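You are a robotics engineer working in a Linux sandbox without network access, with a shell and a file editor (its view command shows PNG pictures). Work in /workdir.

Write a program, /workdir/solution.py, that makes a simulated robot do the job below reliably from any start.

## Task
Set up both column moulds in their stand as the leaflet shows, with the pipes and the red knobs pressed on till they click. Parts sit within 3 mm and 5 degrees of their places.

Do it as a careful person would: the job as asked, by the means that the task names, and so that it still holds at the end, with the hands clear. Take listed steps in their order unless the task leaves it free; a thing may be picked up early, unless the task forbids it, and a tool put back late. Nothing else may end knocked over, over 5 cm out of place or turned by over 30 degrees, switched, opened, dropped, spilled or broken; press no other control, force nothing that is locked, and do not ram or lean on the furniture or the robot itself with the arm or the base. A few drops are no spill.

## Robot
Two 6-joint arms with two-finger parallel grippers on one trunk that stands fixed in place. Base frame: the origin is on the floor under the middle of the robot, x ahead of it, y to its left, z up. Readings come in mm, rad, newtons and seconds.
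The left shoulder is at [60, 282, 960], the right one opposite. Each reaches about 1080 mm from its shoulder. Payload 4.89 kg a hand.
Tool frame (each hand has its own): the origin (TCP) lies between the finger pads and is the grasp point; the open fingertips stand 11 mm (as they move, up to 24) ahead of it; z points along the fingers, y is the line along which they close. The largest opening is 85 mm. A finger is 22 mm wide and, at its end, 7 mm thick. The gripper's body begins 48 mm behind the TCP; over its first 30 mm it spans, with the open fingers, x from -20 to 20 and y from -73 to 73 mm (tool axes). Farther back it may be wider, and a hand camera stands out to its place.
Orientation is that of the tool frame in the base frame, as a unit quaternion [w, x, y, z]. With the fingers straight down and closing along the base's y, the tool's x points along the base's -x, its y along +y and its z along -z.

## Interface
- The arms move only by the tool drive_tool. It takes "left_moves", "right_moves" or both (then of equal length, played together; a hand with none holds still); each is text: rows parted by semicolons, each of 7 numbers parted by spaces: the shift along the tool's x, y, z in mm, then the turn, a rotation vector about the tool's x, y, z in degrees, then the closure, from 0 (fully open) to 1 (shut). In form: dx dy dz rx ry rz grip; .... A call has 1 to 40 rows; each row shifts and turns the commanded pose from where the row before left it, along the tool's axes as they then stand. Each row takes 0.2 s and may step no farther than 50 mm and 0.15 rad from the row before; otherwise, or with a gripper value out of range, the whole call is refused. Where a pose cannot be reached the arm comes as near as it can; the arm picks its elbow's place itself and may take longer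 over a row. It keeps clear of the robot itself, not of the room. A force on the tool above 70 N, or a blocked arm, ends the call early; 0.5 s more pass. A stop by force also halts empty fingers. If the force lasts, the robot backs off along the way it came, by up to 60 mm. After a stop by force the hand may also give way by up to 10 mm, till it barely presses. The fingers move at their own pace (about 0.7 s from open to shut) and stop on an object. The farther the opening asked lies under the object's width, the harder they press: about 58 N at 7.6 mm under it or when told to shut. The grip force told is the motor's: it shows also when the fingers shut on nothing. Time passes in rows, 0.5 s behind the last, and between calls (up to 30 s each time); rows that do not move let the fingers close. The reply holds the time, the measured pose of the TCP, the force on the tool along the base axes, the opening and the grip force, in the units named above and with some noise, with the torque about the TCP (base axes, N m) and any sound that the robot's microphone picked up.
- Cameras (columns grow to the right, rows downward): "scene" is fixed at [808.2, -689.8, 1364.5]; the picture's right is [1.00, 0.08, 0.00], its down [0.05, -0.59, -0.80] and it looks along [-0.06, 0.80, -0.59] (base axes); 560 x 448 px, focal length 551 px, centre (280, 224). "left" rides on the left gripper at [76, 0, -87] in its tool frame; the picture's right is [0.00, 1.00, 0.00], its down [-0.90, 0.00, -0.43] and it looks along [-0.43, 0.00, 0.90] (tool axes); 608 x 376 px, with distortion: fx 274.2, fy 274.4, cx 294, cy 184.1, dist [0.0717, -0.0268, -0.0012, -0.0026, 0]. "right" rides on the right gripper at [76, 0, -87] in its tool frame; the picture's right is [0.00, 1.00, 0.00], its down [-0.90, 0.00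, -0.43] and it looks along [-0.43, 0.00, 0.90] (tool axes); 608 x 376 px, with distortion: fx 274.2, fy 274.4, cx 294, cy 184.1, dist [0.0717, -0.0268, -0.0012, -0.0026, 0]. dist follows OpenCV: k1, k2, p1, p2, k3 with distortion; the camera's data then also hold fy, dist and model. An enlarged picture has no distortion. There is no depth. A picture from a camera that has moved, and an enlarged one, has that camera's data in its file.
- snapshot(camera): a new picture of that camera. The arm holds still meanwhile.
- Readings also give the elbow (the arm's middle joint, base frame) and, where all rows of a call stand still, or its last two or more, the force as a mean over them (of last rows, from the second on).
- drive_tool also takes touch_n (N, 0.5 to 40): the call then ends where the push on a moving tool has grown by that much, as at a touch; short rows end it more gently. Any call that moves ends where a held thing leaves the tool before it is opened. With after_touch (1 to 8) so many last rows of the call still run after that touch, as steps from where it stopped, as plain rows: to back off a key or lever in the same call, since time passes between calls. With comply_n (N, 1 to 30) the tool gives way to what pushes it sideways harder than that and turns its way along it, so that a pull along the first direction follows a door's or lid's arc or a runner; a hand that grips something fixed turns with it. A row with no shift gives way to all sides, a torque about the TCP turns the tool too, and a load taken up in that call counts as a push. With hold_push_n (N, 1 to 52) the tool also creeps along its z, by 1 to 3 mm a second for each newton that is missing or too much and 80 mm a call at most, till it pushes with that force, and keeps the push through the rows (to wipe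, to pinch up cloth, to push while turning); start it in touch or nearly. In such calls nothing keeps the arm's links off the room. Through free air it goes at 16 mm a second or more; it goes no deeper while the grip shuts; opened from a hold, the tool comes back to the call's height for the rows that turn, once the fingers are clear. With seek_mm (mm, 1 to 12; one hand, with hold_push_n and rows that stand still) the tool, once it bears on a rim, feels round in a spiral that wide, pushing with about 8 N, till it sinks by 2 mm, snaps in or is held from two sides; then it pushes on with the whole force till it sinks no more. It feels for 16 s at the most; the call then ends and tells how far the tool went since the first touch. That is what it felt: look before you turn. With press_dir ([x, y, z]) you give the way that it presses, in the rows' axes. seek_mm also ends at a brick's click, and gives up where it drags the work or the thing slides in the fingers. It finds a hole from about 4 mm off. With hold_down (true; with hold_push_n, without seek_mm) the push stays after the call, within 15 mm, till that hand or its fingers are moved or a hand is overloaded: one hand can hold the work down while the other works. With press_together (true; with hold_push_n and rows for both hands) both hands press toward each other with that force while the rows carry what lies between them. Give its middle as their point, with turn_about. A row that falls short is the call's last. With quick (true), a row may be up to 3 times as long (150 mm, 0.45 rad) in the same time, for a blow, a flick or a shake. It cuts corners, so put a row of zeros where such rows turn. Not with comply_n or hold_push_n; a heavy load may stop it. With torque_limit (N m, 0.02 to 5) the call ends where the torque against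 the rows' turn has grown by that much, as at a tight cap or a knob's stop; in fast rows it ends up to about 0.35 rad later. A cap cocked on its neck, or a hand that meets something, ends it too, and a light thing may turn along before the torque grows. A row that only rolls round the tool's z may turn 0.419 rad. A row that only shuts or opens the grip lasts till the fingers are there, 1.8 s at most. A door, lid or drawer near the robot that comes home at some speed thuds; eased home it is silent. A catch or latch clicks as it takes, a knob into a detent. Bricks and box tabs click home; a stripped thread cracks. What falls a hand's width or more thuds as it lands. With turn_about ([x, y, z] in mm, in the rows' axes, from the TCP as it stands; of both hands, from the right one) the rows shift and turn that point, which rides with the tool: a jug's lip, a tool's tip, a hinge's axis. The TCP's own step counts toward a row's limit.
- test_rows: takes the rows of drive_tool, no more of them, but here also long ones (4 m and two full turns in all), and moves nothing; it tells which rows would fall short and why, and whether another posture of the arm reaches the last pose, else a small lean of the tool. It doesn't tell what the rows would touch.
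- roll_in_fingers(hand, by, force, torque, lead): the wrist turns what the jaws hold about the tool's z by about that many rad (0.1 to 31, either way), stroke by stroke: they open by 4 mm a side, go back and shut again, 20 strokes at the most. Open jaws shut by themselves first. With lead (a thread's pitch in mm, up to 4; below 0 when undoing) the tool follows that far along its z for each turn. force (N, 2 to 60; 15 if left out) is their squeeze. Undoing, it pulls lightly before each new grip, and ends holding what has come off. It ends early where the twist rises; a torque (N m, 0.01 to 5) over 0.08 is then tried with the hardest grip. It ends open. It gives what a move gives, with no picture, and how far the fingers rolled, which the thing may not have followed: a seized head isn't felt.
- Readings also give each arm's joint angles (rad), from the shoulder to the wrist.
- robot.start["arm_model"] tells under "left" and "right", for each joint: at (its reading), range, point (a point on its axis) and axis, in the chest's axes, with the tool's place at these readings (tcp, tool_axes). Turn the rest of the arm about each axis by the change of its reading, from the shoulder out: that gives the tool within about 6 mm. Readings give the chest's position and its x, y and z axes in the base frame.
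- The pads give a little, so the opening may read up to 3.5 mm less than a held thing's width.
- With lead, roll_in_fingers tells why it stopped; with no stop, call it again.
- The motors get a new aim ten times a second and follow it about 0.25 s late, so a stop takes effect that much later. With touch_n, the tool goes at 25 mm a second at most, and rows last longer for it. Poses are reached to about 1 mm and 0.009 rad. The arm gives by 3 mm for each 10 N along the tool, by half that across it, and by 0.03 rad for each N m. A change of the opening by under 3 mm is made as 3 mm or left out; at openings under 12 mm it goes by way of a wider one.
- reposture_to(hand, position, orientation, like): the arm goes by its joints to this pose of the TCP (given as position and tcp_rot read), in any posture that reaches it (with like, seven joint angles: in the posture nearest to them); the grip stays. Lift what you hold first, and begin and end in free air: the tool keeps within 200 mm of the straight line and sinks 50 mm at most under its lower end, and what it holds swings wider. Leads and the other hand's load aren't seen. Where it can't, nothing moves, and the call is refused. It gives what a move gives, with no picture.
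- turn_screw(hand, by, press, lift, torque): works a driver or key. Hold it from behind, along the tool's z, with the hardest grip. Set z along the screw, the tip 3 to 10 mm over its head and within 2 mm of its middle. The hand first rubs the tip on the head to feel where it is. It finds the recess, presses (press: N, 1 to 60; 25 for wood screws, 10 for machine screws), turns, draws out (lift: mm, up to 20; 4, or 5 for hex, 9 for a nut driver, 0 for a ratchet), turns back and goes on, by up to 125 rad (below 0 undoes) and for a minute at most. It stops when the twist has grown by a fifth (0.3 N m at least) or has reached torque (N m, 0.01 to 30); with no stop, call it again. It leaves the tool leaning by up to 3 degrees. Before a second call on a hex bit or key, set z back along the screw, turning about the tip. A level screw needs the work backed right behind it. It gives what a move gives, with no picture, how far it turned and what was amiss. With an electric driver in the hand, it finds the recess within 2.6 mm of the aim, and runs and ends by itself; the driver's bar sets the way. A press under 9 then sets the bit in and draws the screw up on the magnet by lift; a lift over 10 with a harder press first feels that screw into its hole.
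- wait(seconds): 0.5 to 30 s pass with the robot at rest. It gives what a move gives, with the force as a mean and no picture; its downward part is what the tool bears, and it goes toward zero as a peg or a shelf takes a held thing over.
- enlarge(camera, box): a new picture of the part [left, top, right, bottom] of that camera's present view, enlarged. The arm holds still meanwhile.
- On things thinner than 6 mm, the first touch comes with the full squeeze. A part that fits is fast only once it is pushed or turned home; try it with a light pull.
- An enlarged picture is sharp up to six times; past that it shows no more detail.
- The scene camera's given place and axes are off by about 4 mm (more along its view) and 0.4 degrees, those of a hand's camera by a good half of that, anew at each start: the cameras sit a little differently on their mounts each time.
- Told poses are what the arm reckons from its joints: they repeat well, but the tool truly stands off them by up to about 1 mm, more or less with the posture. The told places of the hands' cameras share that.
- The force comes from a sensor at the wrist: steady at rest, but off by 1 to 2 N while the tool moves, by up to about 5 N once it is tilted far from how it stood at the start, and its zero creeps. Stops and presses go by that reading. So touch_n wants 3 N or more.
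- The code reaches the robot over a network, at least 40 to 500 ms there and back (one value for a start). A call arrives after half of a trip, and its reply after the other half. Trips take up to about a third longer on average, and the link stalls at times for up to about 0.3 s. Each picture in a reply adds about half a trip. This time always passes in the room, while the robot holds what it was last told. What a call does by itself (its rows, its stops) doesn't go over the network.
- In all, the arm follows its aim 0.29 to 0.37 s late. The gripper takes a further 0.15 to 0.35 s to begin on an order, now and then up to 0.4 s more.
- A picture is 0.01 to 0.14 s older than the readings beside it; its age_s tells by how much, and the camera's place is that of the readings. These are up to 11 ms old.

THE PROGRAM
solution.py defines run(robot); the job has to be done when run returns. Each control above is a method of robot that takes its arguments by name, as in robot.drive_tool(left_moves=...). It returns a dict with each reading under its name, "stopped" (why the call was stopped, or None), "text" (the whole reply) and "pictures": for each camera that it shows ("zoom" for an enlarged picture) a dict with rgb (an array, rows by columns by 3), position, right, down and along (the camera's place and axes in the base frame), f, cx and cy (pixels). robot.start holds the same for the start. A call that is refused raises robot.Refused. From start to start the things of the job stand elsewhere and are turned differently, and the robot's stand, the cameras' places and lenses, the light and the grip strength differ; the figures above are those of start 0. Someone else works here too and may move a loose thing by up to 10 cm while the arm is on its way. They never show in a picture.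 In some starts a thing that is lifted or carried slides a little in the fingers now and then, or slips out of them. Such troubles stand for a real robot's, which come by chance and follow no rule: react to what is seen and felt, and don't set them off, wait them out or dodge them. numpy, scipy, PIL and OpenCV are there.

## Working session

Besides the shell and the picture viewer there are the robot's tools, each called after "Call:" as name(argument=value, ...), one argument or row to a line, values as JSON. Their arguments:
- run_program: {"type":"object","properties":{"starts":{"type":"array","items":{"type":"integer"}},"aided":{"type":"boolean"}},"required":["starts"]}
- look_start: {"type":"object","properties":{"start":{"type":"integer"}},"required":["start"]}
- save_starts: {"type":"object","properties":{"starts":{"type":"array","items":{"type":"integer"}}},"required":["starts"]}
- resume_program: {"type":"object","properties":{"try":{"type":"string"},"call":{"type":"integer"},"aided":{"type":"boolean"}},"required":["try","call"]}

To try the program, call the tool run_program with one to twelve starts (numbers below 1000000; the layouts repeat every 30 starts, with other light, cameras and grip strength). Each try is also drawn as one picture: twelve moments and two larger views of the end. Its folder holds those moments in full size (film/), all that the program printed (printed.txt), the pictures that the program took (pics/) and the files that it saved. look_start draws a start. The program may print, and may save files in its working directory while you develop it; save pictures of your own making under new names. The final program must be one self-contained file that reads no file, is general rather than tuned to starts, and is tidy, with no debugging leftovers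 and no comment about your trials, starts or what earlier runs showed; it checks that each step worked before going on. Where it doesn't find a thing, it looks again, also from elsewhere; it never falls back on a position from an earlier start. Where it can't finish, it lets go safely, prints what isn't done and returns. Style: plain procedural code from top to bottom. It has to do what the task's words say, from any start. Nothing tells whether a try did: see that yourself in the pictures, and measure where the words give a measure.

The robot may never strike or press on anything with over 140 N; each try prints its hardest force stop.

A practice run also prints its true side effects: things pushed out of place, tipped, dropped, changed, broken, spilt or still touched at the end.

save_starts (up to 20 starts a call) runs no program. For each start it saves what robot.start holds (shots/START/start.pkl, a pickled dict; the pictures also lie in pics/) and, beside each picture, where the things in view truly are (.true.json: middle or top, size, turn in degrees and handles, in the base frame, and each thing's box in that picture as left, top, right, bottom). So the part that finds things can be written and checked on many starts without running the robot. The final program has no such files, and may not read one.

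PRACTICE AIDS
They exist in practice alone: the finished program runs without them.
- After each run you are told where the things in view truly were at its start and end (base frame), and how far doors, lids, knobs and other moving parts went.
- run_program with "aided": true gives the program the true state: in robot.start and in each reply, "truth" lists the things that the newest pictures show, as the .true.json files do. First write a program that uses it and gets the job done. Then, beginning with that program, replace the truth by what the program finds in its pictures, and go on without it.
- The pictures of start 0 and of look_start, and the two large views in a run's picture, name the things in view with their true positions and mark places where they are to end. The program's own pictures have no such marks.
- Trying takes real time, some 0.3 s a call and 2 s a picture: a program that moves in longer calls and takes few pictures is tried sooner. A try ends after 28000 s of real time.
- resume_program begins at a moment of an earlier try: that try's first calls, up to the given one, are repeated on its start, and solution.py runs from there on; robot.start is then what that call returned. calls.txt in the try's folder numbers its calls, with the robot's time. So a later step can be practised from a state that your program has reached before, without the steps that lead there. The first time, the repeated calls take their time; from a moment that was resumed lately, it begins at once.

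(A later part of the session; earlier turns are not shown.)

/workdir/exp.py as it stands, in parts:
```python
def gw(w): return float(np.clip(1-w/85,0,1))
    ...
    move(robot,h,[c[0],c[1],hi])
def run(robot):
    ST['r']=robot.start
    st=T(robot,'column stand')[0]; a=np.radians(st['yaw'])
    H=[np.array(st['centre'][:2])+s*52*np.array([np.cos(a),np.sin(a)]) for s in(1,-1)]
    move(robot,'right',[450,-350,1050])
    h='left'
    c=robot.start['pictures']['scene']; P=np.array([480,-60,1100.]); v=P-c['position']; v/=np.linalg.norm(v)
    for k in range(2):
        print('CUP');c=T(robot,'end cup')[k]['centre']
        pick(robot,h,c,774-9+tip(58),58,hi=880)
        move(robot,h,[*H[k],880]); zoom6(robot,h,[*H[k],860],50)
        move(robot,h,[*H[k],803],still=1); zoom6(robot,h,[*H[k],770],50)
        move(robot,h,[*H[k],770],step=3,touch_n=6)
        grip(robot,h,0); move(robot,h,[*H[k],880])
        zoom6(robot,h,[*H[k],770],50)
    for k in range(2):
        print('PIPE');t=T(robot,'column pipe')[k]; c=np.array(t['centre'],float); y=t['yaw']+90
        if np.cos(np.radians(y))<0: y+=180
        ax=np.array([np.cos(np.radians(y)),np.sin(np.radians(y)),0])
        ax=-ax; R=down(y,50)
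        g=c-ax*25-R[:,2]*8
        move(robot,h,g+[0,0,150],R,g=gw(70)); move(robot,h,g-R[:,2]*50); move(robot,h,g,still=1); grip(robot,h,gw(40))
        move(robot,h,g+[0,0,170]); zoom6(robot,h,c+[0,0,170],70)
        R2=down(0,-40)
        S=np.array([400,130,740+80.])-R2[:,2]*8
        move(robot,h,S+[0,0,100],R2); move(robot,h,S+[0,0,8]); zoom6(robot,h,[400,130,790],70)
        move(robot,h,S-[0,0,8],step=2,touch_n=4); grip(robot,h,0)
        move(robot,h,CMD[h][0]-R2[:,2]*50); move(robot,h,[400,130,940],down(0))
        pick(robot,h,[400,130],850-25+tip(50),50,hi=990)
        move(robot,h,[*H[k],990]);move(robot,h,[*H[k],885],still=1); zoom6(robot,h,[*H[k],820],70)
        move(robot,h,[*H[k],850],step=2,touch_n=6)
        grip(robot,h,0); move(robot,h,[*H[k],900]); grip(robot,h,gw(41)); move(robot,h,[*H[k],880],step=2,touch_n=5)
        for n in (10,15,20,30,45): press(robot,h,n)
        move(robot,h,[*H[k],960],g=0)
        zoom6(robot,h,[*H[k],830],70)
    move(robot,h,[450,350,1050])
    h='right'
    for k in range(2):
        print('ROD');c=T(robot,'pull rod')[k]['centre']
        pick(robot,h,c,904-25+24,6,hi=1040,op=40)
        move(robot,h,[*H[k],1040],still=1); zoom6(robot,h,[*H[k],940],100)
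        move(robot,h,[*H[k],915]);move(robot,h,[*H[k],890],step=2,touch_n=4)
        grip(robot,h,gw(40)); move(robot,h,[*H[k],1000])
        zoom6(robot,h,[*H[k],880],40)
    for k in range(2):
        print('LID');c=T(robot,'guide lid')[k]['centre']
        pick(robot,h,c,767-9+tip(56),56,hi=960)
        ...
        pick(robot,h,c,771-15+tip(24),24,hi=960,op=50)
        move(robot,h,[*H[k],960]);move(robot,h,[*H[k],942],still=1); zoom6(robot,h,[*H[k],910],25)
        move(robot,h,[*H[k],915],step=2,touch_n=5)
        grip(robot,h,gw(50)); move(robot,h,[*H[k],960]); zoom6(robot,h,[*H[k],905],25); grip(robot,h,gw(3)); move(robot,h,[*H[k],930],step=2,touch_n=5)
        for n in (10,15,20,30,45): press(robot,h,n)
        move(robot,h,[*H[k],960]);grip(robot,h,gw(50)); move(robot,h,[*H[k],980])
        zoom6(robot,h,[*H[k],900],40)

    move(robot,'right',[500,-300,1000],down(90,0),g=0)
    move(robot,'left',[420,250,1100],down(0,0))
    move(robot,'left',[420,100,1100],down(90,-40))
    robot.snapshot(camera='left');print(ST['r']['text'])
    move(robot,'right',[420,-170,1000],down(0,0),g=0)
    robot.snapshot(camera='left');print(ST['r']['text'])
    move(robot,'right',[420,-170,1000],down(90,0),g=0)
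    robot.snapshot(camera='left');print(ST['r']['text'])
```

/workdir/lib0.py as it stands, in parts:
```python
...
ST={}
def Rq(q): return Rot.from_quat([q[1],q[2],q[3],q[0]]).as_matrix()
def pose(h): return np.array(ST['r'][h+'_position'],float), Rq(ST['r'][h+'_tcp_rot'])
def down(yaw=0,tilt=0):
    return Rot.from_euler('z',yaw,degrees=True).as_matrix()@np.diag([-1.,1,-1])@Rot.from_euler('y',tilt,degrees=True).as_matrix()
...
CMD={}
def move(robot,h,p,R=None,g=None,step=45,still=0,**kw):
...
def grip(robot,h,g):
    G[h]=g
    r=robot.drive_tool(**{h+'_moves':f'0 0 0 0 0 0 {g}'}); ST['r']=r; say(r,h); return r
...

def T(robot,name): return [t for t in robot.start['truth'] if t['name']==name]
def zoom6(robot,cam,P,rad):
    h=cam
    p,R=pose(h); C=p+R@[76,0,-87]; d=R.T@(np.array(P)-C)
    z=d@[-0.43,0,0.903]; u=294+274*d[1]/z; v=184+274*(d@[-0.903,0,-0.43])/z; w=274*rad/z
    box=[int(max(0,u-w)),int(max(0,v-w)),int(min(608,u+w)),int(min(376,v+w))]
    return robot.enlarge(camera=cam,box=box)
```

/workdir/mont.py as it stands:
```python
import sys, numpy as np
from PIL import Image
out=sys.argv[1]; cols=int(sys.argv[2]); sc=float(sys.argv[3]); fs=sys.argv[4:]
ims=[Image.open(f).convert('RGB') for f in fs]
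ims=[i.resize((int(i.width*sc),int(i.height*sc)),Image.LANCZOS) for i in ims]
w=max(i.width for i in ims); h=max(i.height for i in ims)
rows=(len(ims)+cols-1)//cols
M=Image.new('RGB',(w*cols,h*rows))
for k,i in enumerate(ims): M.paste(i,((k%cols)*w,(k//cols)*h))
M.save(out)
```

View /workdir/tmp/a.png

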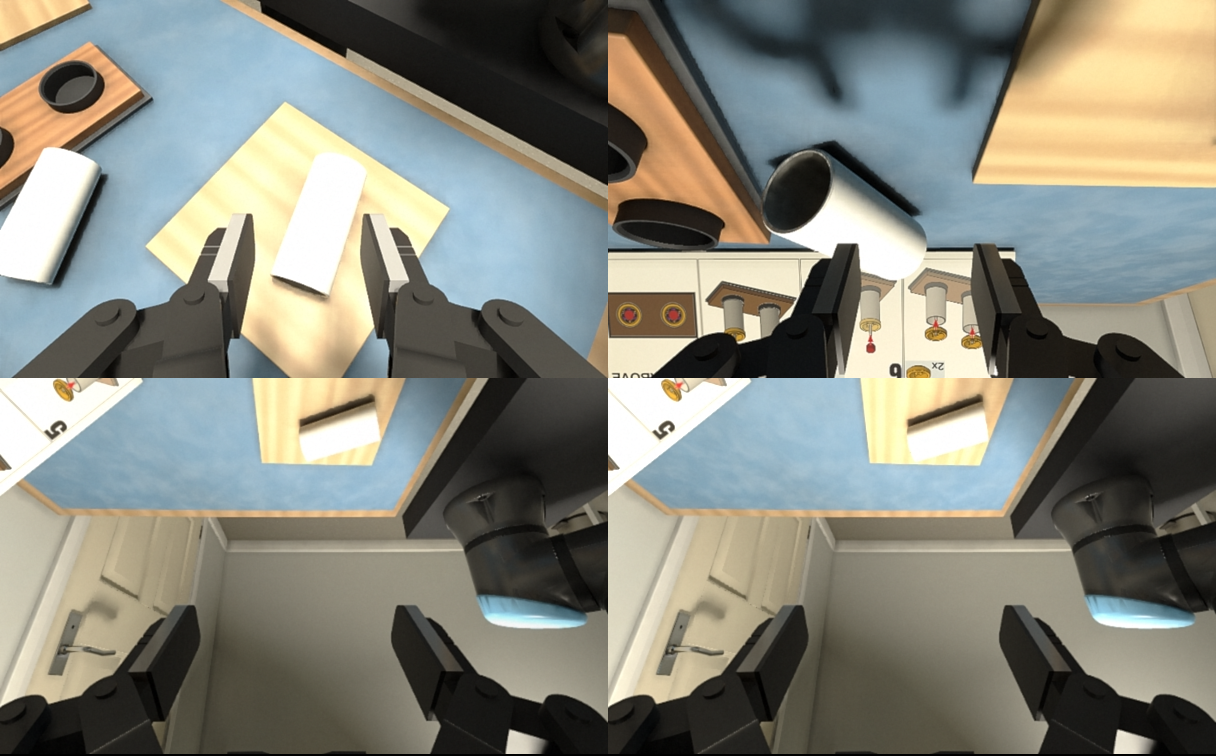

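```bash
cd /workdir
python3 - <<'EOF'
s=open('exp.py').read()
i=s.index("    h='right'\n    for k in range(2):\n        print('ROD')")
j=s.index("    move(robot,'right',[500,-300,1000],down(90,0),g=0)")
shape=s[j:].replace("down(90,-40)","down(-90,-40)").replace(";print(ST['r']['text'])",";print(pose('right'))").replace("    move(robot,'left',[420,250,1100],down(0,0))\n","").replace("[420,100,1100]","[420,120,1130]")
s=s[:j]
s=s.replace("    h='left'\n    c=robot",shape+"    move(robot,'right',[450,-350,1050],down(0,0));move(robot,'left',[400,300,1050],down(0,0))\n    h='left'\n    c=robot")
s=s.replace("def T(","def T0(")
s=s.replace("def run(robot):","""def T(robot,name):
    tr=robot.snapshot(camera='scene')['truth']
    o=[t for t in tr if t['name']==name]; print(name,[(t['centre'],t['yaw'],t['tilt']) for t in o]); return o
def run(robot):""")
s=s.replace("move(robot,h,g+[0,0,150],R,g=gw(70)); move(robot,h,g-R[:,2]*50);","move(robot,h,g+[0,0,150],R,g=gw(70)); T(robot,'column pipe'); move(robot,h,g-R[:,2]*50);T(robot,'column pipe');")
open('exp.py','w').write(s)
EOF
cat lib0.py exp.py > solution.py
```

```text
(no output)
```

Call:
run_program(
  starts=[14],
  aided=true,
)

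```text
start 14: the program ran to its end; ended at 311 s after 202 calls; force stops 0; side effects: none; picture: runs/010_start14/film.png
truly, at the start (base frame, mm): column stand middle [470.0, 71.0, 750.0], turned 0.0 degrees; end cup middle [344.0, 382.0, 761.0], turned -88.0 degrees; pull rod middle [475.0, -106.0, 826.0], turned 145.0 degrees; guide lid middle [381.0, -92.0, 758.0], turned 26.0 degrees; end cup middle [302.0, 245.0, 761.0], turned 37.0 degrees; pull rod middle [462.0, -244.0, 826.0], turned -95.0 degrees; guide lid middle [383.0, -218.0, 758.0], turned 49.0 degrees; column pipe middle [431.0, 423.0, 774.0], turned -10.0 degrees; pull knob middle [269.0, -84.0, 760.0], turned -49.0 degrees; column pipe middle [459.0, 286.0, 774.0], turned 62.0 degrees; pull knob middle [289.0, -230.0, 760.0], turned 85.0 degrees; face cloth middle [561.0, -507.0, 760.0], its own corners [[580.0, -434.0, 745.0], [505.0, -496.0, 743.0], [539.0, -651.0, 743.0], [657.0, -446.0, 745.0]], 35% lying open; column mould leaflet middle [709.0, -22.0, 873.0], turned -88.0 degrees; pipe board middle [398.0, 331.0, 744.0], turned -88.0 degrees; rod board middle [381.0, -185.0, 744.0], turned -95.0 degrees
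truly, at the end (base frame, mm): column stand middle [470.0, 71.0, 750.0], turned 0.0 degrees; end cup middle [523.0, 71.0, 760.0], turned -88.0 degrees; pull rod middle [522.0, 74.0, 829.0], turned 144.0 degrees; guide lid middle [523.0, 74.0, 775.0], turned 25.0 degrees; end cup middle [419.0, 72.0, 760.0], turned 34.0 degrees; pull rod middle [421.0, 74.0, 829.0], turned -94.0 degrees; guide lid middle [421.0, 74.0, 775.0], turned 44.0 degrees; column pipe middle [194.0, 239.0, 765.0], turned 171.0 degrees; pull knob middle [232.0, 248.0, 752.0], turned 21.0 degrees; column pipe middle [324.0, 176.0, 765.0], turned 51.0 degrees; pull knob middle [421.0, 74.0, 906.0], turned 86.0 degrees; pipe board middle [398.0, 331.0, 744.0], turned -88.0 degrees; column mould leaflet middle [712.0, -22.0, 873.0], turned -88.0 degrees; rod board middle [381.0, -185.0, 744.0], turned -95.0 degrees
 p [522.8, 73.1, 930.7] F [-4.0, -2.8, 44.4] open 0.3 9.4 stop  []
   right t 269.0 p [522.1, 69.1, 938.1] F [0.5, -0.5, 0.0] open 2.1 0.1 stop  []
      err [  0.1  -1.9 -21.9] [-0.016  0.012 -0.   ]
   right t 270.7 p [522.1, 69.0, 938.2] F [0.6, -0.6, 0.0] open 50.4 0.1 stop  []
   right t 271.6 p [521.4, 70.7, 979.7] F [0.1, -0.5, -0.4] open 50.4 0.0 stop  []
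KNOB
pull knob [([232.0, 248.0, 752.0], 21.0, 90), ([289.0, -230.0, 760.0], 85.0, 0)]
   right t 274.4 p [287.6, -228.3, 958.0] F [0.6, -0.2, 0.0] open 50.4 0.0 stop  []
   right t 276.4 p [287.8, -228.2, 777.9] F [0.5, -0.6, 0.0] open 50.4 0.1 stop  []
   right t 278.5 p [287.7, -228.2, 777.9] F [0.5, -0.6, 0.0] open 24.1 44.1 stop  []
   right t 280.2 p [287.3, -229.0, 958.5] F [0.6, -0.6, -0.5] open 24.1 43.8 stop  []
   right t 282.5 p [416.9, 71.6, 959.5] F [0.0, -0.3, -0.2] open 24.1 43.7 stop  []
   right t 283.6 p [417.2, 71.4, 942.1] F [0.6, -0.5, -0.4] open 24.1 44.0 stop  []
   right t 286.6 p [417.3, 71.7, 925.2] F [0.5, -0.4, 1.6] open 24.1 43.5 stop stopped in row 12 (right hand): the force on the tool changed by as much as was asked; the []
      err [-0.7  0.7 10.2] [ 0.002  0.    -0.004]
   right t 287.9 p [417.3, 71.7, 925.2] F [0.9, -0.3, 0.4] open 49.7 0.0 stop  []
   right t 288.8 p [418.4, 70.2, 959.8] F [0.3, -0.4, -0.3] open 49.7 0.0 stop  []
   right t 290.6 p [418.1, 70.6, 959.6] F [0.2, -0.4, -0.6] open 2.4 0.0 stop  []
   right t 293.5 p [418.0, 70.7, 942.4] F [0.0, -0.8, 0.6] open 0.0 10.1 stop stopped in row 12 (right hand): the force on the tool changed by as much as was asked; the []
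      err [ 0.  -0.3 12.4] [0. 0. 0.]
PRESS 10
   right t 296.2 p [418.3, 71.4, 941.9] F [0.1, -1.0, 9.0] open 0.0 8.6 stop  []
PRESS 15
   right t 299.0 p [418.3, 71.4, 940.6] F [-0.6, -0.9, 15.6] open 0.0 8.1 stop  ['heard: snap']
PRESS 20
   right t 301.7 p [419.3, 71.8, 940.5] F [-1.2, -1.0, 21.8] open 0.0 8.2 stop  []
PRESS 30
   right t 304.4 p [420.0, 72.0, 940.2] F [-1.3, -1.4, 29.9] open 0.0 8.7 stop  []
PRESS 45
   right t 307.1 p [420.5, 73.1, 940.0] F [-1.3, -1.9, 45.5] open 0.0 7.5 stop  []
   right t 308.7 p [416.8, 69.3, 941.6] F [0.5, -0.6, 0.8] open 2.1 0.1 stop stopped in row 1 (right hand): the held thing left the tool; the commanded pose is now the []
      err [ -1.2  -1.7 -18.4] [-0.002  0.006  0.   ]
   right t 310.4 p [416.7, 69.4, 940.7] F [0.3, -0.6, -0.1] open 50.4 0.0 stop  []
   right t 311.3 p [417.8, 70.8, 980.1] F [-0.1, -0.8, 0.2] open 50.4 0.0 stop  []
```

```bash
cd /workdir; R=runs/010_start14; awk '/^PIPE/{n++} n==1' $R/printed.txt | grep -v "^ *err" | sed 's/stopped in row.*hand)://; s/the force on the tool changed by as much.*/TOUCH/; s/stop  \[\]//' | cut -c1-130;  grep -B1 -A2 "^LID" $R/printed.txt | head -0;  grep -E "stopped|heard" $R/printed.txt | tail -14 | sed 's/stopped in row.*hand)://; s/the force on the tool changed by as much.*/TOUCH/' | cut -c1-150; P=$R/pics; rm -f tmp/a.png; python3 mont.py tmp/a.png 2 1.2 $(ls $P/*_left.png | sed -n 3,4p); ls $P/*_left.png
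```

```text
PIPE
column pipe [([431.0, 423.0, 774.0], -10.0, 90), ([459.0, 286.0, 774.0], 62.0, 90)]
   left t 56.4 p [434.3, 454.1, 928.9] F [0.2, -0.4, -1.3] open 70.3 0.1 
column pipe [([431.0, 423.0, 774.0], -10.0, 90)]
   left t 57.8 p [440.8, 491.1, 811.5] F [0.0, -0.9, -1.0] open 70.3 0.0 
column pipe []
   left t 59.1 p [435.0, 453.3, 779.4] F [0.4, 0.0, -0.8] open 70.3 0.0 
   left t 61.2 p [435.0, 453.4, 779.4] F [0.5, -0.4, -0.9] open 49.3 44.2 
   left t 62.8 p [434.5, 453.8, 949.5] F [0.1, -0.5, -2.3] open 49.3 44.5 
   left t 66.5 p [394.6, 129.7, 925.4] F [-0.8, 1.3, -0.7] open 49.3 44.3 
   left t 67.8 p [395.8, 130.0, 845.7] F [2.0, 5.5, 34.5] open 49.3 44.8 
   left t 69.0 p [396.0, 129.9, 845.8] F [0.6, 0.5, 2.2] open 48.6 44.1 stop  TOUCH
   left t 70.5 p [395.7, 129.9, 845.7] F [-0.7, 1.0, 0.2] open 85.0 0.3 
   left t 71.6 p [363.7, 129.7, 884.2] F [-0.4, 0.9, 0.0] open 85.0 0.0 
   left t 73.3 p [400.0, 129.9, 940.2] F [0.0, 0.0, -0.5] open 85.0 0.1 
   left t 74.4 p [399.8, 129.8, 990.3] F [-0.2, 0.0, -0.1] open 85.0 0.0 
   left t 76.1 p [400.4, 130.0, 845.7] F [0.0, -0.2, -0.1] open 85.0 0.0 
   left t 77.6 p [400.5, 130.0, 845.9] F [0.2, 0.0, -0.2] open 42.0 0.1 
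   left t 79.2 p [400.7, 130.1, 990.8] F [-0.3, 0.1, 0.0] open 42.0 0.1 
   left t 80.6 p [522.4, 71.2, 990.6] F [0.2, -0.2, -0.3] open 42.0 0.1 
   left t 82.1 p [522.5, 71.9, 885.3] F [0.2, -0.3, 0.2] open 42.0 0.1 
   left t 86.5 p [522.7, 71.1, 850.8] F [0.0, 0.0, 0.1] open 42.0 0.1 
   left t 88.0 p [522.7, 71.1, 850.8] F [-0.2, -0.1, 0.3] open 85.0 0.1 
   left t 89.1 p [522.8, 71.2, 901.5] F [-0.1, 0.1, -0.1] open 85.0 0.1 
   left t 90.6 p [522.8, 71.1, 901.6] F [-0.1, -0.1, -0.4] open 40.9 0.0 
   left t 93.3 p [522.4, 71.3, 881.5] F [0.0, -0.2, 0.1] open 40.9 0.0 
PRESS 10
   left t 96.0 p [522.5, 71.1, 843.8] F [0.0, 0.2, 0.0] open 40.9 0.0 
PRESS 15
   left t 98.8 p [523.0, 70.9, 794.8] F [-4.6, 1.4, 17.9] open 41.6 3.1 
PRESS 20
   left t 101.5 p [523.0, 71.0, 794.8] F [-4.4, 0.2, 20.2] open 41.3 3.6 
PRESS 30
   left t 104.2 p [523.0, 70.7, 794.4] F [-6.5, 0.7, 30.0] open 42.0 5.2 
PRESS 45
   left t 106.8 p [523.1, 70.9, 794.1] F [-11.0, 5.2, 44.5] open 40.2 11.3 
   left t 108.3 p [522.3, 72.5, 941.8] F [-0.4, -0.6, -0.4] open 85.0 0.0 
   left t 34.3 p [522.0, 70.7, 783.3] F [0.2, -0.1, 0.3] open 58.1 43.5 stop  TOUCH
   left t 50.5 p [417.3, 71.6, 783.6] F [0.2, 0.2, 0.7] open 57.0 43.3 stop  TOUCH
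   left t 69.0 p [396.0, 129.9, 845.8] F [0.6, 0.5, 2.2] open 48.6 44.1 stop  TOUCH
   left t 122.8 p [394.7, 130.2, 845.2] F [1.0, 0.7, 2.7] open 48.6 44.3 stop  TOUCH
   right t 177.6 p [520.6, 71.5, 905.9] F [0.7, -0.6, 0.7] open 5.9 42.8 stop  TOUCH
   right t 193.4 p [418.5, 71.4, 907.8] F [0.5, -0.8, 0.1] open 5.9 43.1 stop  TOUCH
   right t 246.7 p [520.7, 71.1, 936.8] F [0.4, -0.8, 1.1] open 24.1 43.6 stop  TOUCH
   right t 286.6 p [417.3, 71.7, 925.2] F [0.5, -0.4, 1.6] open 24.1 43.5 stop  TOUCH
   right t 293.5 p [418.0, 70.7, 942.4] F [0.0, -0.8, 0.6] open 0.0 10.1 stop  TOUCH
   right t 299.0 p [418.3, 71.4, 940.6] F [-0.6, -0.9, 15.6] open 0.0 8.1 stop  ['heard: snap']
   right t 308.7 p [416.8, 69.3, 941.6] F [0.5, -0.6, 0.8] open 2.1 0.1 stop  the held thing left the tool; the commanded pose is now the []
runs/010_start14/pics/000_left.png
runs/010_start14/pics/006_left.png
runs/010_start14/pics/009_left.png
runs/010_start14/pics/011_left.png
```

View /workdir/tmp/a.png

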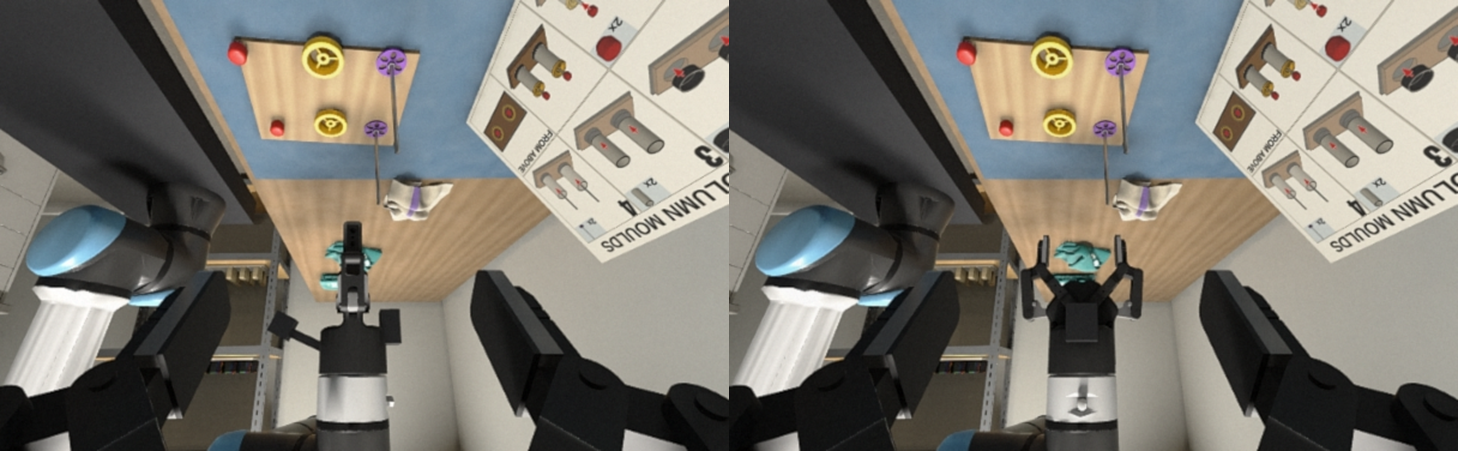

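```bash
cd /workdir
python3 - <<'EOF'
import json,cv2,numpy as np
out=[]
for n,axis in (('009',0),('011',0)):
    c=json.load(open(f'runs/010_start14/pics/{n}_left.json')); im=cv2.imread(f'runs/010_start14/pics/{n}_left.png')
    xs=np.arange(-130,130,0.4); zs=np.arange(300,-30,-0.4)
    X,Z=np.meshgrid(xs,zs); P=np.stack([419.5-X,np.full_like(X,-169.8),999.4+Z],-1)-c['position']
    x=P@c['right']/(P@c['along']); y=P@c['down']/(P@c['along']); k1,k2,p1,p2,_=c['dist']; r2=x*x+y*y; k=1+k1*r2+k2*r2*r2
    u=c['cx']+c['f']*(x*k+2*p1*x*y+p2*(r2+2*x*x)); v=c['cy']+c['fy']*(y*k+p1*(r2+2*y*y)+2*p2*x*y)
    w=cv2.remap(im,np.float32(u),np.float32(v),cv2.INTER_CUBIC)
    w=np.uint8(255*(w/255.)**0.6)
    for g in range(-120,121,20):
        px=int((g+130)/0.4); cv2.line(w,(px,0),(px,w.shape[0]),(0,255,255) if g==0 else (0,140,0),1); cv2.putText(w,str(g),(px-12,12),0,0.4,(0,0,255))
    for g in range(-20,301,20):
        py=int((300-g)/0.4); cv2.line(w,(0,py),(w.shape[1],py),(0,255,255) if g==0 else (0,140,0),1); cv2.putText(w,str(g),(2,py),0,0.4,(0,0,255))
    out.append(w)
cv2.imwrite('tmp/a.png',np.hstack(out)[150:])
EOF
```

```text
(no output)
```

View /workdir/tmp/a.png

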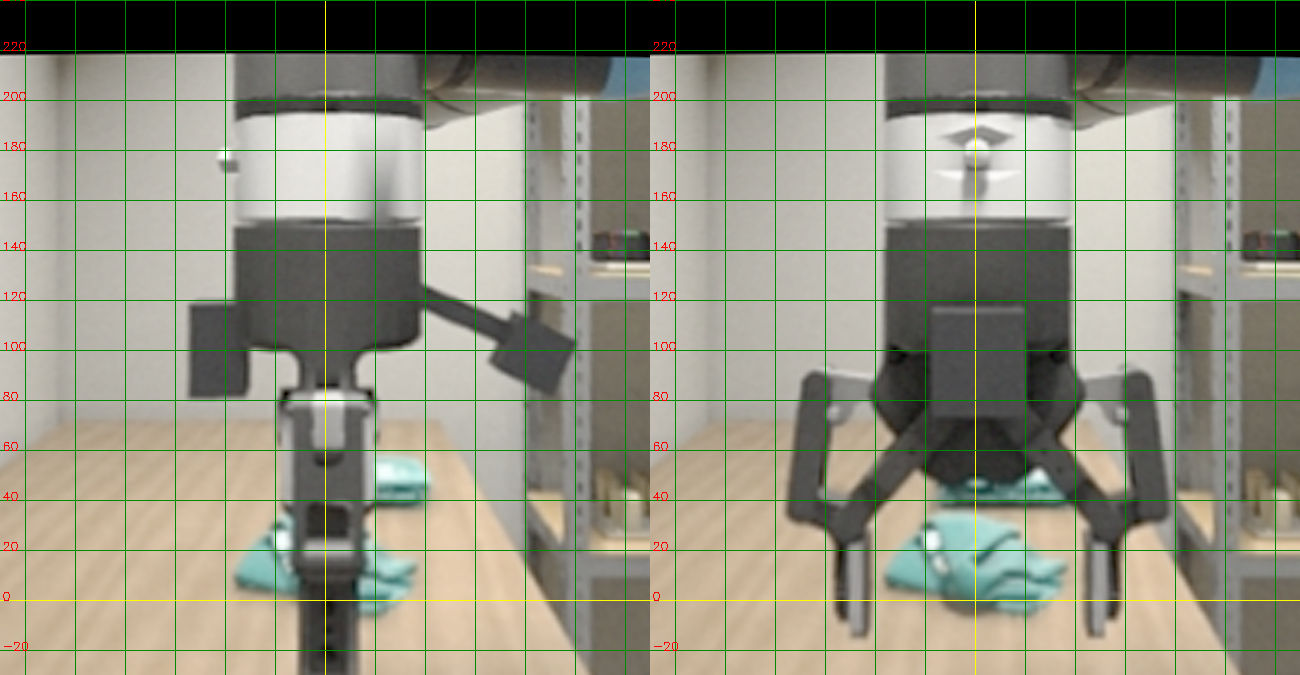

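```bash
cd /workdir
python3 - <<'EOF'
s=open('exp.py').read()
i=s.index("    move(robot,'right',[500,-300,1000],down(90,0),g=0)"); j=s.index("    h='left'\n    c=robot")
s=s[:i]+s[j:]
i=s.index("        S=np.array([400,130"); j=s.index("        grip(robot,h,0); move(robot,h,[*H[k],900]); grip(robot,h,gw(41))")
s=s[:i]+'''        R2=down(60,-40)
        S=np.array([*H[k],752+80.])-R2[:,2]*8
        move(robot,h,S+[0,0,120],R2); move(robot,h,S+[0,0,33],still=1); zoom6(robot,h,[*H[k],820],70)
        move(robot,h,S-[0,0,8],step=2,touch_n=4); print('seat',S); grip(robot,h,gw(70))
        move(robot,h,CMD[h][0]-R2[:,2]*60); move(robot,h,[*H[k],940],down(0)); T(robot,'column pipe')
'''+s[j:].replace("grip(robot,h,0); move(robot,h,[*H[k],900]);","move(robot,h,[*H[k],900]);")
s=s.replace("T(robot,'column pipe'); move(robot,h,g-R[:,2]*50);T(robot,'column pipe');","move(robot,h,g-R[:,2]*50);")
s=s.replace("t=T(robot,'column pipe')[k]","t=[t for t in robot.start['truth'] if t['name']=='column pipe'][k]")
s=s.replace("    move(robot,h,[450,350,1050])\n","    move(robot,h,[450,350,1050])\n")
s+='''
    move(robot,'right',[450,-350,1050])
    move(robot,'left',[470,300,960],down(90,-25))
    for k in range(2):
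        zoom6(robot,'left',[*H[k],880],45); zoom6(robot,'left',[*H[k],770],45)
'''
open('exp.py','w').write(s)
EOF
cat lib0.py exp.py > solution.py; python3 - <<'EOF'
import pickle,numpy as np,sys
sys.path.insert(0,'/workdir')
from lib0 import Rq
for s in range(0,20,2):
    st=pickle.load(open(f'/workdir/shots/{s}/start.pkl','rb'));o=[]
    for h in('left','right'):
        c=st['pictures'][h];R=Rq(st[h+'_tcp_rot']); o.append((np.round(R.T@(c['position']-st[h+'_position'])).tolist(),np.round(R.T@c['along'],2).tolist(),c['f'],c['cx'],c['cy'],c['rgb'].shape[:2]))
    c=st['pictures']['scene']; P=c['position']+c['along']*(760-c['position'][2])/c['along'][2]
    print(s,o[0],o[1][2],np.round(P))
EOF
```

```text
0 ([76.0, -0.0, -87.0], [-0.43, 0.0, 0.9], 274.2, 294.0, 184.1, (376, 608)) 274.2 [744. 127. 760.]
2 ([76.0, -1.0, -87.0], [-0.43, 0.0, 0.9], 274.2, 294.0, 184.1, (376, 608)) 274.2 [524.  98. 760.]
4 ([76.0, -0.0, -87.0], [-0.43, 0.0, 0.9], 274.2, 294.0, 184.1, (376, 608)) 274.2 [448.  62. 760.]
6 ([75.0, 0.0, -87.0], [-0.43, -0.0, 0.9], 274.2, 294.0, 184.1, (376, 608)) 274.2 [531. 137. 760.]
8 ([76.0, 0.0, -87.0], [-0.43, -0.0, 0.9], 274.2, 294.0, 184.1, (376, 608)) 274.2 [495. -15. 760.]
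10 ([76.0, 1.0, -87.0], [-0.43, 0.0, 0.9], 274.2, 294.0, 184.1, (376, 608)) 274.2 [417. -28. 760.]
12 ([76.0, 0.0, -87.0], [-0.43, 0.0, 0.9], 274.2, 294.0, 184.1, (376, 608)) 274.2 [420.  78. 760.]
14 ([76.0, 1.0, -87.0], [-0.43, -0.0, 0.9], 274.2, 294.0, 184.1, (376, 608)) 274.2 [399.  66. 760.]
16 ([75.0, 0.0, -87.0], [-0.43, 0.0, 0.9], 274.2, 294.0, 184.1, (376, 608)) 274.2 [387. 171. 760.]
18 ([76.0, 0.0, -87.0], [-0.43, -0.0, 0.9], 274.2, 294.0, 184.1, (376, 608)) 274.2 [340.   1. 760.]
```

Call:
run_program(
  starts=[14],
  aided=true,
)

```text
start 14: the program crashed; ended at 137 s after 90 calls; force stops 0; side effects: none; picture: runs/011_start14/film.png
truly, at the start (base frame, mm): column stand middle [470.0, 71.0, 750.0], turned 0.0 degrees; end cup middle [344.0, 382.0, 761.0], turned -88.0 degrees; pull rod middle [475.0, -106.0, 826.0], turned 145.0 degrees; guide lid middle [381.0, -92.0, 758.0], turned 26.0 degrees; end cup middle [302.0, 245.0, 761.0], turned 37.0 degrees; pull rod middle [462.0, -244.0, 826.0], turned -95.0 degrees; guide lid middle [383.0, -218.0, 758.0], turned 49.0 degrees; column pipe middle [431.0, 423.0, 774.0], turned -10.0 degrees; pull knob middle [269.0, -84.0, 760.0], turned -49.0 degrees; column pipe middle [459.0, 286.0, 774.0], turned 62.0 degrees; pull knob middle [289.0, -230.0, 760.0], turned 85.0 degrees; face cloth middle [561.0, -507.0, 760.0], its own corners [[580.0, -434.0, 745.0], [505.0, -496.0, 743.0], [539.0, -651.0, 743.0], [657.0, -446.0, 745.0]], 35% lying open; column mould leaflet middle [709.0, -22.0, 873.0], turned -88.0 degrees; pipe board middle [398.0, 331.0, 744.0], turned -88.0 degrees; rod board middle [381.0, -185.0, 744.0], turned -95.0 degrees
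truly, at the end (base frame, mm): column stand middle [470.0, 71.0, 750.0], turned 0.0 degrees; end cup middle [522.0, 71.0, 760.0], turned -88.0 degrees; pull rod middle [522.0, 71.0, 829.0], turned 145.0 degrees; guide lid middle [381.0, -92.0, 758.0], turned 26.0 degrees; end cup middle [419.0, 70.0, 760.0], turned 36.0 degrees; pull rod middle [462.0, -244.0, 826.0], turned -95.0 degrees; guide lid middle [383.0, -218.0, 758.0], turned 49.0 degrees; column pipe middle [522.0, 71.0, 807.0], turned -110.0 degrees; pull knob middle [269.0, -84.0, 760.0], turned -49.0 degrees; column pipe middle [419.0, 70.0, 807.0], turned 161.0 degrees; pull knob middle [289.0, -230.0, 760.0], turned 85.0 degrees; column mould leaflet middle [712.0, -22.0, 873.0], turned -88.0 degrees; pipe board middle [398.0, 331.0, 744.0], turned -88.0 degrees; rod board middle [381.0, -185.0, 744.0], turned -95.0 degrees
.0, 808.0], 161.0, 180)]
   left t 100.0 p [418.0, 71.5, 899.9] F [0.2, -0.3, -0.1] open 70.0 0.0 stop  []
   left t 101.3 p [418.1, 71.4, 899.9] F [0.3, -0.1, 0.3] open 41.3 0.1 stop  []
   left t 103.9 p [418.2, 71.3, 885.6] F [0.1, 0.0, 1.0] open 41.3 0.4 stop stopped in row 10 (left hand): the force on the tool changed by as much as was asked; the  []
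      err [0.2 0.3 5.6] [0.006 0.002 0.   ]
PRESS 10
   left t 106.6 p [418.7, 70.9, 885.2] F [-0.1, 0.2, 9.7] open 41.6 1.0 stop  []
PRESS 15
   left t 109.3 p [418.8, 71.0, 884.9] F [-0.4, 0.0, 14.8] open 41.6 2.4 stop  []
PRESS 20
   left t 112.0 p [418.8, 71.1, 885.1] F [-0.4, 0.7, 19.8] open 39.9 8.2 stop  []
PRESS 30
   left t 114.7 p [419.3, 70.8, 884.2] F [-1.8, 1.9, 29.8] open 39.9 7.7 stop  ['heard: snap']
PRESS 45
   left t 117.4 p [419.8, 70.1, 884.0] F [-2.3, 2.4, 43.8] open 40.2 9.9 stop  []
   left t 119.1 p [417.0, 71.7, 942.3] F [0.0, -0.1, -0.6] open 85.0 0.0 stop  []
      err [ -1.    0.7 -17.7] [0.004 0.01  0.   ]
   left t 121.3 p [448.8, 350.3, 1048.7] F [-0.1, -0.1, -0.3] open 85.0 0.1 stop  []
ROD
pull rod [([475.0, -106.0, 826.0], 145.0, 0)]
   right t 123.3 p [474.8, -105.6, 1038.9] F [0.6, -1.1, -0.2] open 40.2 0.0 stop  []
   right t 125.0 p [474.9, -106.5, 902.8] F [0.3, -0.2, 0.0] open 40.2 0.1 stop  []
   right t 126.7 p [474.9, -106.4, 902.7] F [0.1, -0.4, 0.2] open 5.9 42.8 stop  []
   right t 128.2 p [475.2, -106.3, 1039.1] F [0.4, -0.4, -0.9] open 5.9 42.9 stop  []
   right t 130.1 p [521.7, 71.0, 1039.3] F [0.4, -0.8, -0.6] open 5.9 42.6 stop  []
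   right t 131.5 p [521.4, 71.1, 914.3] F [0.3, -0.6, -0.4] open 5.9 43.1 stop  []
   right t 133.6 p [522.0, 71.2, 905.4] F [0.6, -0.6, 0.5] open 5.9 42.6 stop stopped in row 7 (right hand): the force on the tool changed by as much as was asked; the  []
      err [ 0.   0.2 15.4] [ 0.    -0.002  0.   ]
   right t 135.1 p [522.0, 71.2, 905.5] F [0.7, -0.8, 0.1] open 39.9 0.1 stop  []
   right t 136.4 p [522.3, 70.3, 1000.3] F [0.6, -0.2, -0.1] open 39.9 0.1 stop  []
ROD
pull rod [([522.0, 71.0, 829.0], 145.0, 0)]
Traceback (most recent call last):
  File "solution.py", line 104, in run
    print('ROD');c=T(robot,'pull rod')[k]['centre']
                   ~~~~~~~~~~~~~~~~~~~^^^
IndexError: list index out of range
```

```bash
cd /workdir; R=runs/011_start14; awk '/^PIPE/{n++} /^ROD/{n=0} n>=1' $R/printed.txt | grep -E -A1 "seat|PRESS|TOUCH|stopped|column" | grep -v -E "^ *err|^--|PRESS" | sed 's/stopped in row.*hand)://; s/the force on the tool changed by as much.*/TOUCH/; s/stop  \[\]//' | cut -c1-110; awk '/^ROD/{n++} n>=1' $R/printed.txt | grep -E "stopped|heard" | sed 's/stopped in row.*hand)://; s/the force on the tool changed by as much.*/TOUCH/' | cut -c1-120; P=$R/pics; rm -f tmp/a.png; python3 mont.py tmp/a.png 3 0.9 $(ls $P/*zoom.png | sed -n '8,9p') $(ls $P/*zoom.png | tail -4)
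```

```text
   left t 50.2 p [519.6, 66.2, 855.4] F [-0.6, 1.4, 0.1] open 49.3 36.2 stop  TOUCH
seat [519.42884956  66.54663681 838.12835554]
   left t 51.5 p [520.5, 66.5, 855.6] F [-0.5, 1.8, 1.0] open 70.3 0.0 
column pipe [([523.0, 71.0, 808.0], -110.0, 0), ([459.0, 286.0, 774.0], 62.0, 90)]
   left t 56.0 p [522.6, 71.2, 900.2] F [0.2, -0.2, -0.1] open 70.3 0.1 
   left t 60.2 p [522.6, 71.2, 885.5] F [-0.4, 0.0, 1.3] open 41.3 0.3 stop  TOUCH
   left t 62.9 p [523.4, 70.6, 885.2] F [-1.2, 0.7, 9.9] open 41.6 0.3 
   left t 65.6 p [523.7, 70.8, 885.0] F [-1.5, 0.2, 13.9] open 42.0 2.7 
   left t 68.3 p [524.4, 70.9, 885.2] F [-1.6, 2.1, 20.3] open 39.2 5.5 
   left t 71.0 p [523.4, 71.1, 884.2] F [-6.3, 3.1, 29.7] open 39.5 6.4 stop  ['heard: snap']
   left t 73.7 p [523.3, 71.0, 883.9] F [-9.7, 4.4, 44.1] open 40.9 11.1 
   left t 94.0 p [414.7, 65.6, 837.8] F [-0.1, 1.3, 1.6] open 49.3 44.0 stop  TOUCH
seat [415.42884956  66.54663681 838.12835554]
   left t 95.4 p [414.7, 65.6, 837.8] F [0.2, 1.4, 1.1] open 70.0 0.1 
column pipe [([522.0, 71.0, 807.0], -110.0, 0), ([417.0, 72.0, 808.0], 161.0, 180)]
   left t 100.0 p [418.0, 71.5, 899.9] F [0.2, -0.3, -0.1] open 70.0 0.0 
   left t 103.9 p [418.2, 71.3, 885.6] F [0.1, 0.0, 1.0] open 41.3 0.4 stop  TOUCH
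   left t 106.6 p [418.7, 70.9, 885.2] F [-0.1, 0.2, 9.7] open 41.6 1.0 
   left t 109.3 p [418.8, 71.0, 884.9] F [-0.4, 0.0, 14.8] open 41.6 2.4 
   left t 112.0 p [418.8, 71.1, 885.1] F [-0.4, 0.7, 19.8] open 39.9 8.2 
   left t 114.7 p [419.3, 70.8, 884.2] F [-1.8, 1.9, 29.8] open 39.9 7.7 stop  ['heard: snap']
   left t 117.4 p [419.8, 70.1, 884.0] F [-2.3, 2.4, 43.8] open 40.2 9.9 
   right t 133.6 p [522.0, 71.2, 905.4] F [0.6, -0.6, 0.5] open 5.9 42.6 stop  TOUCH
```

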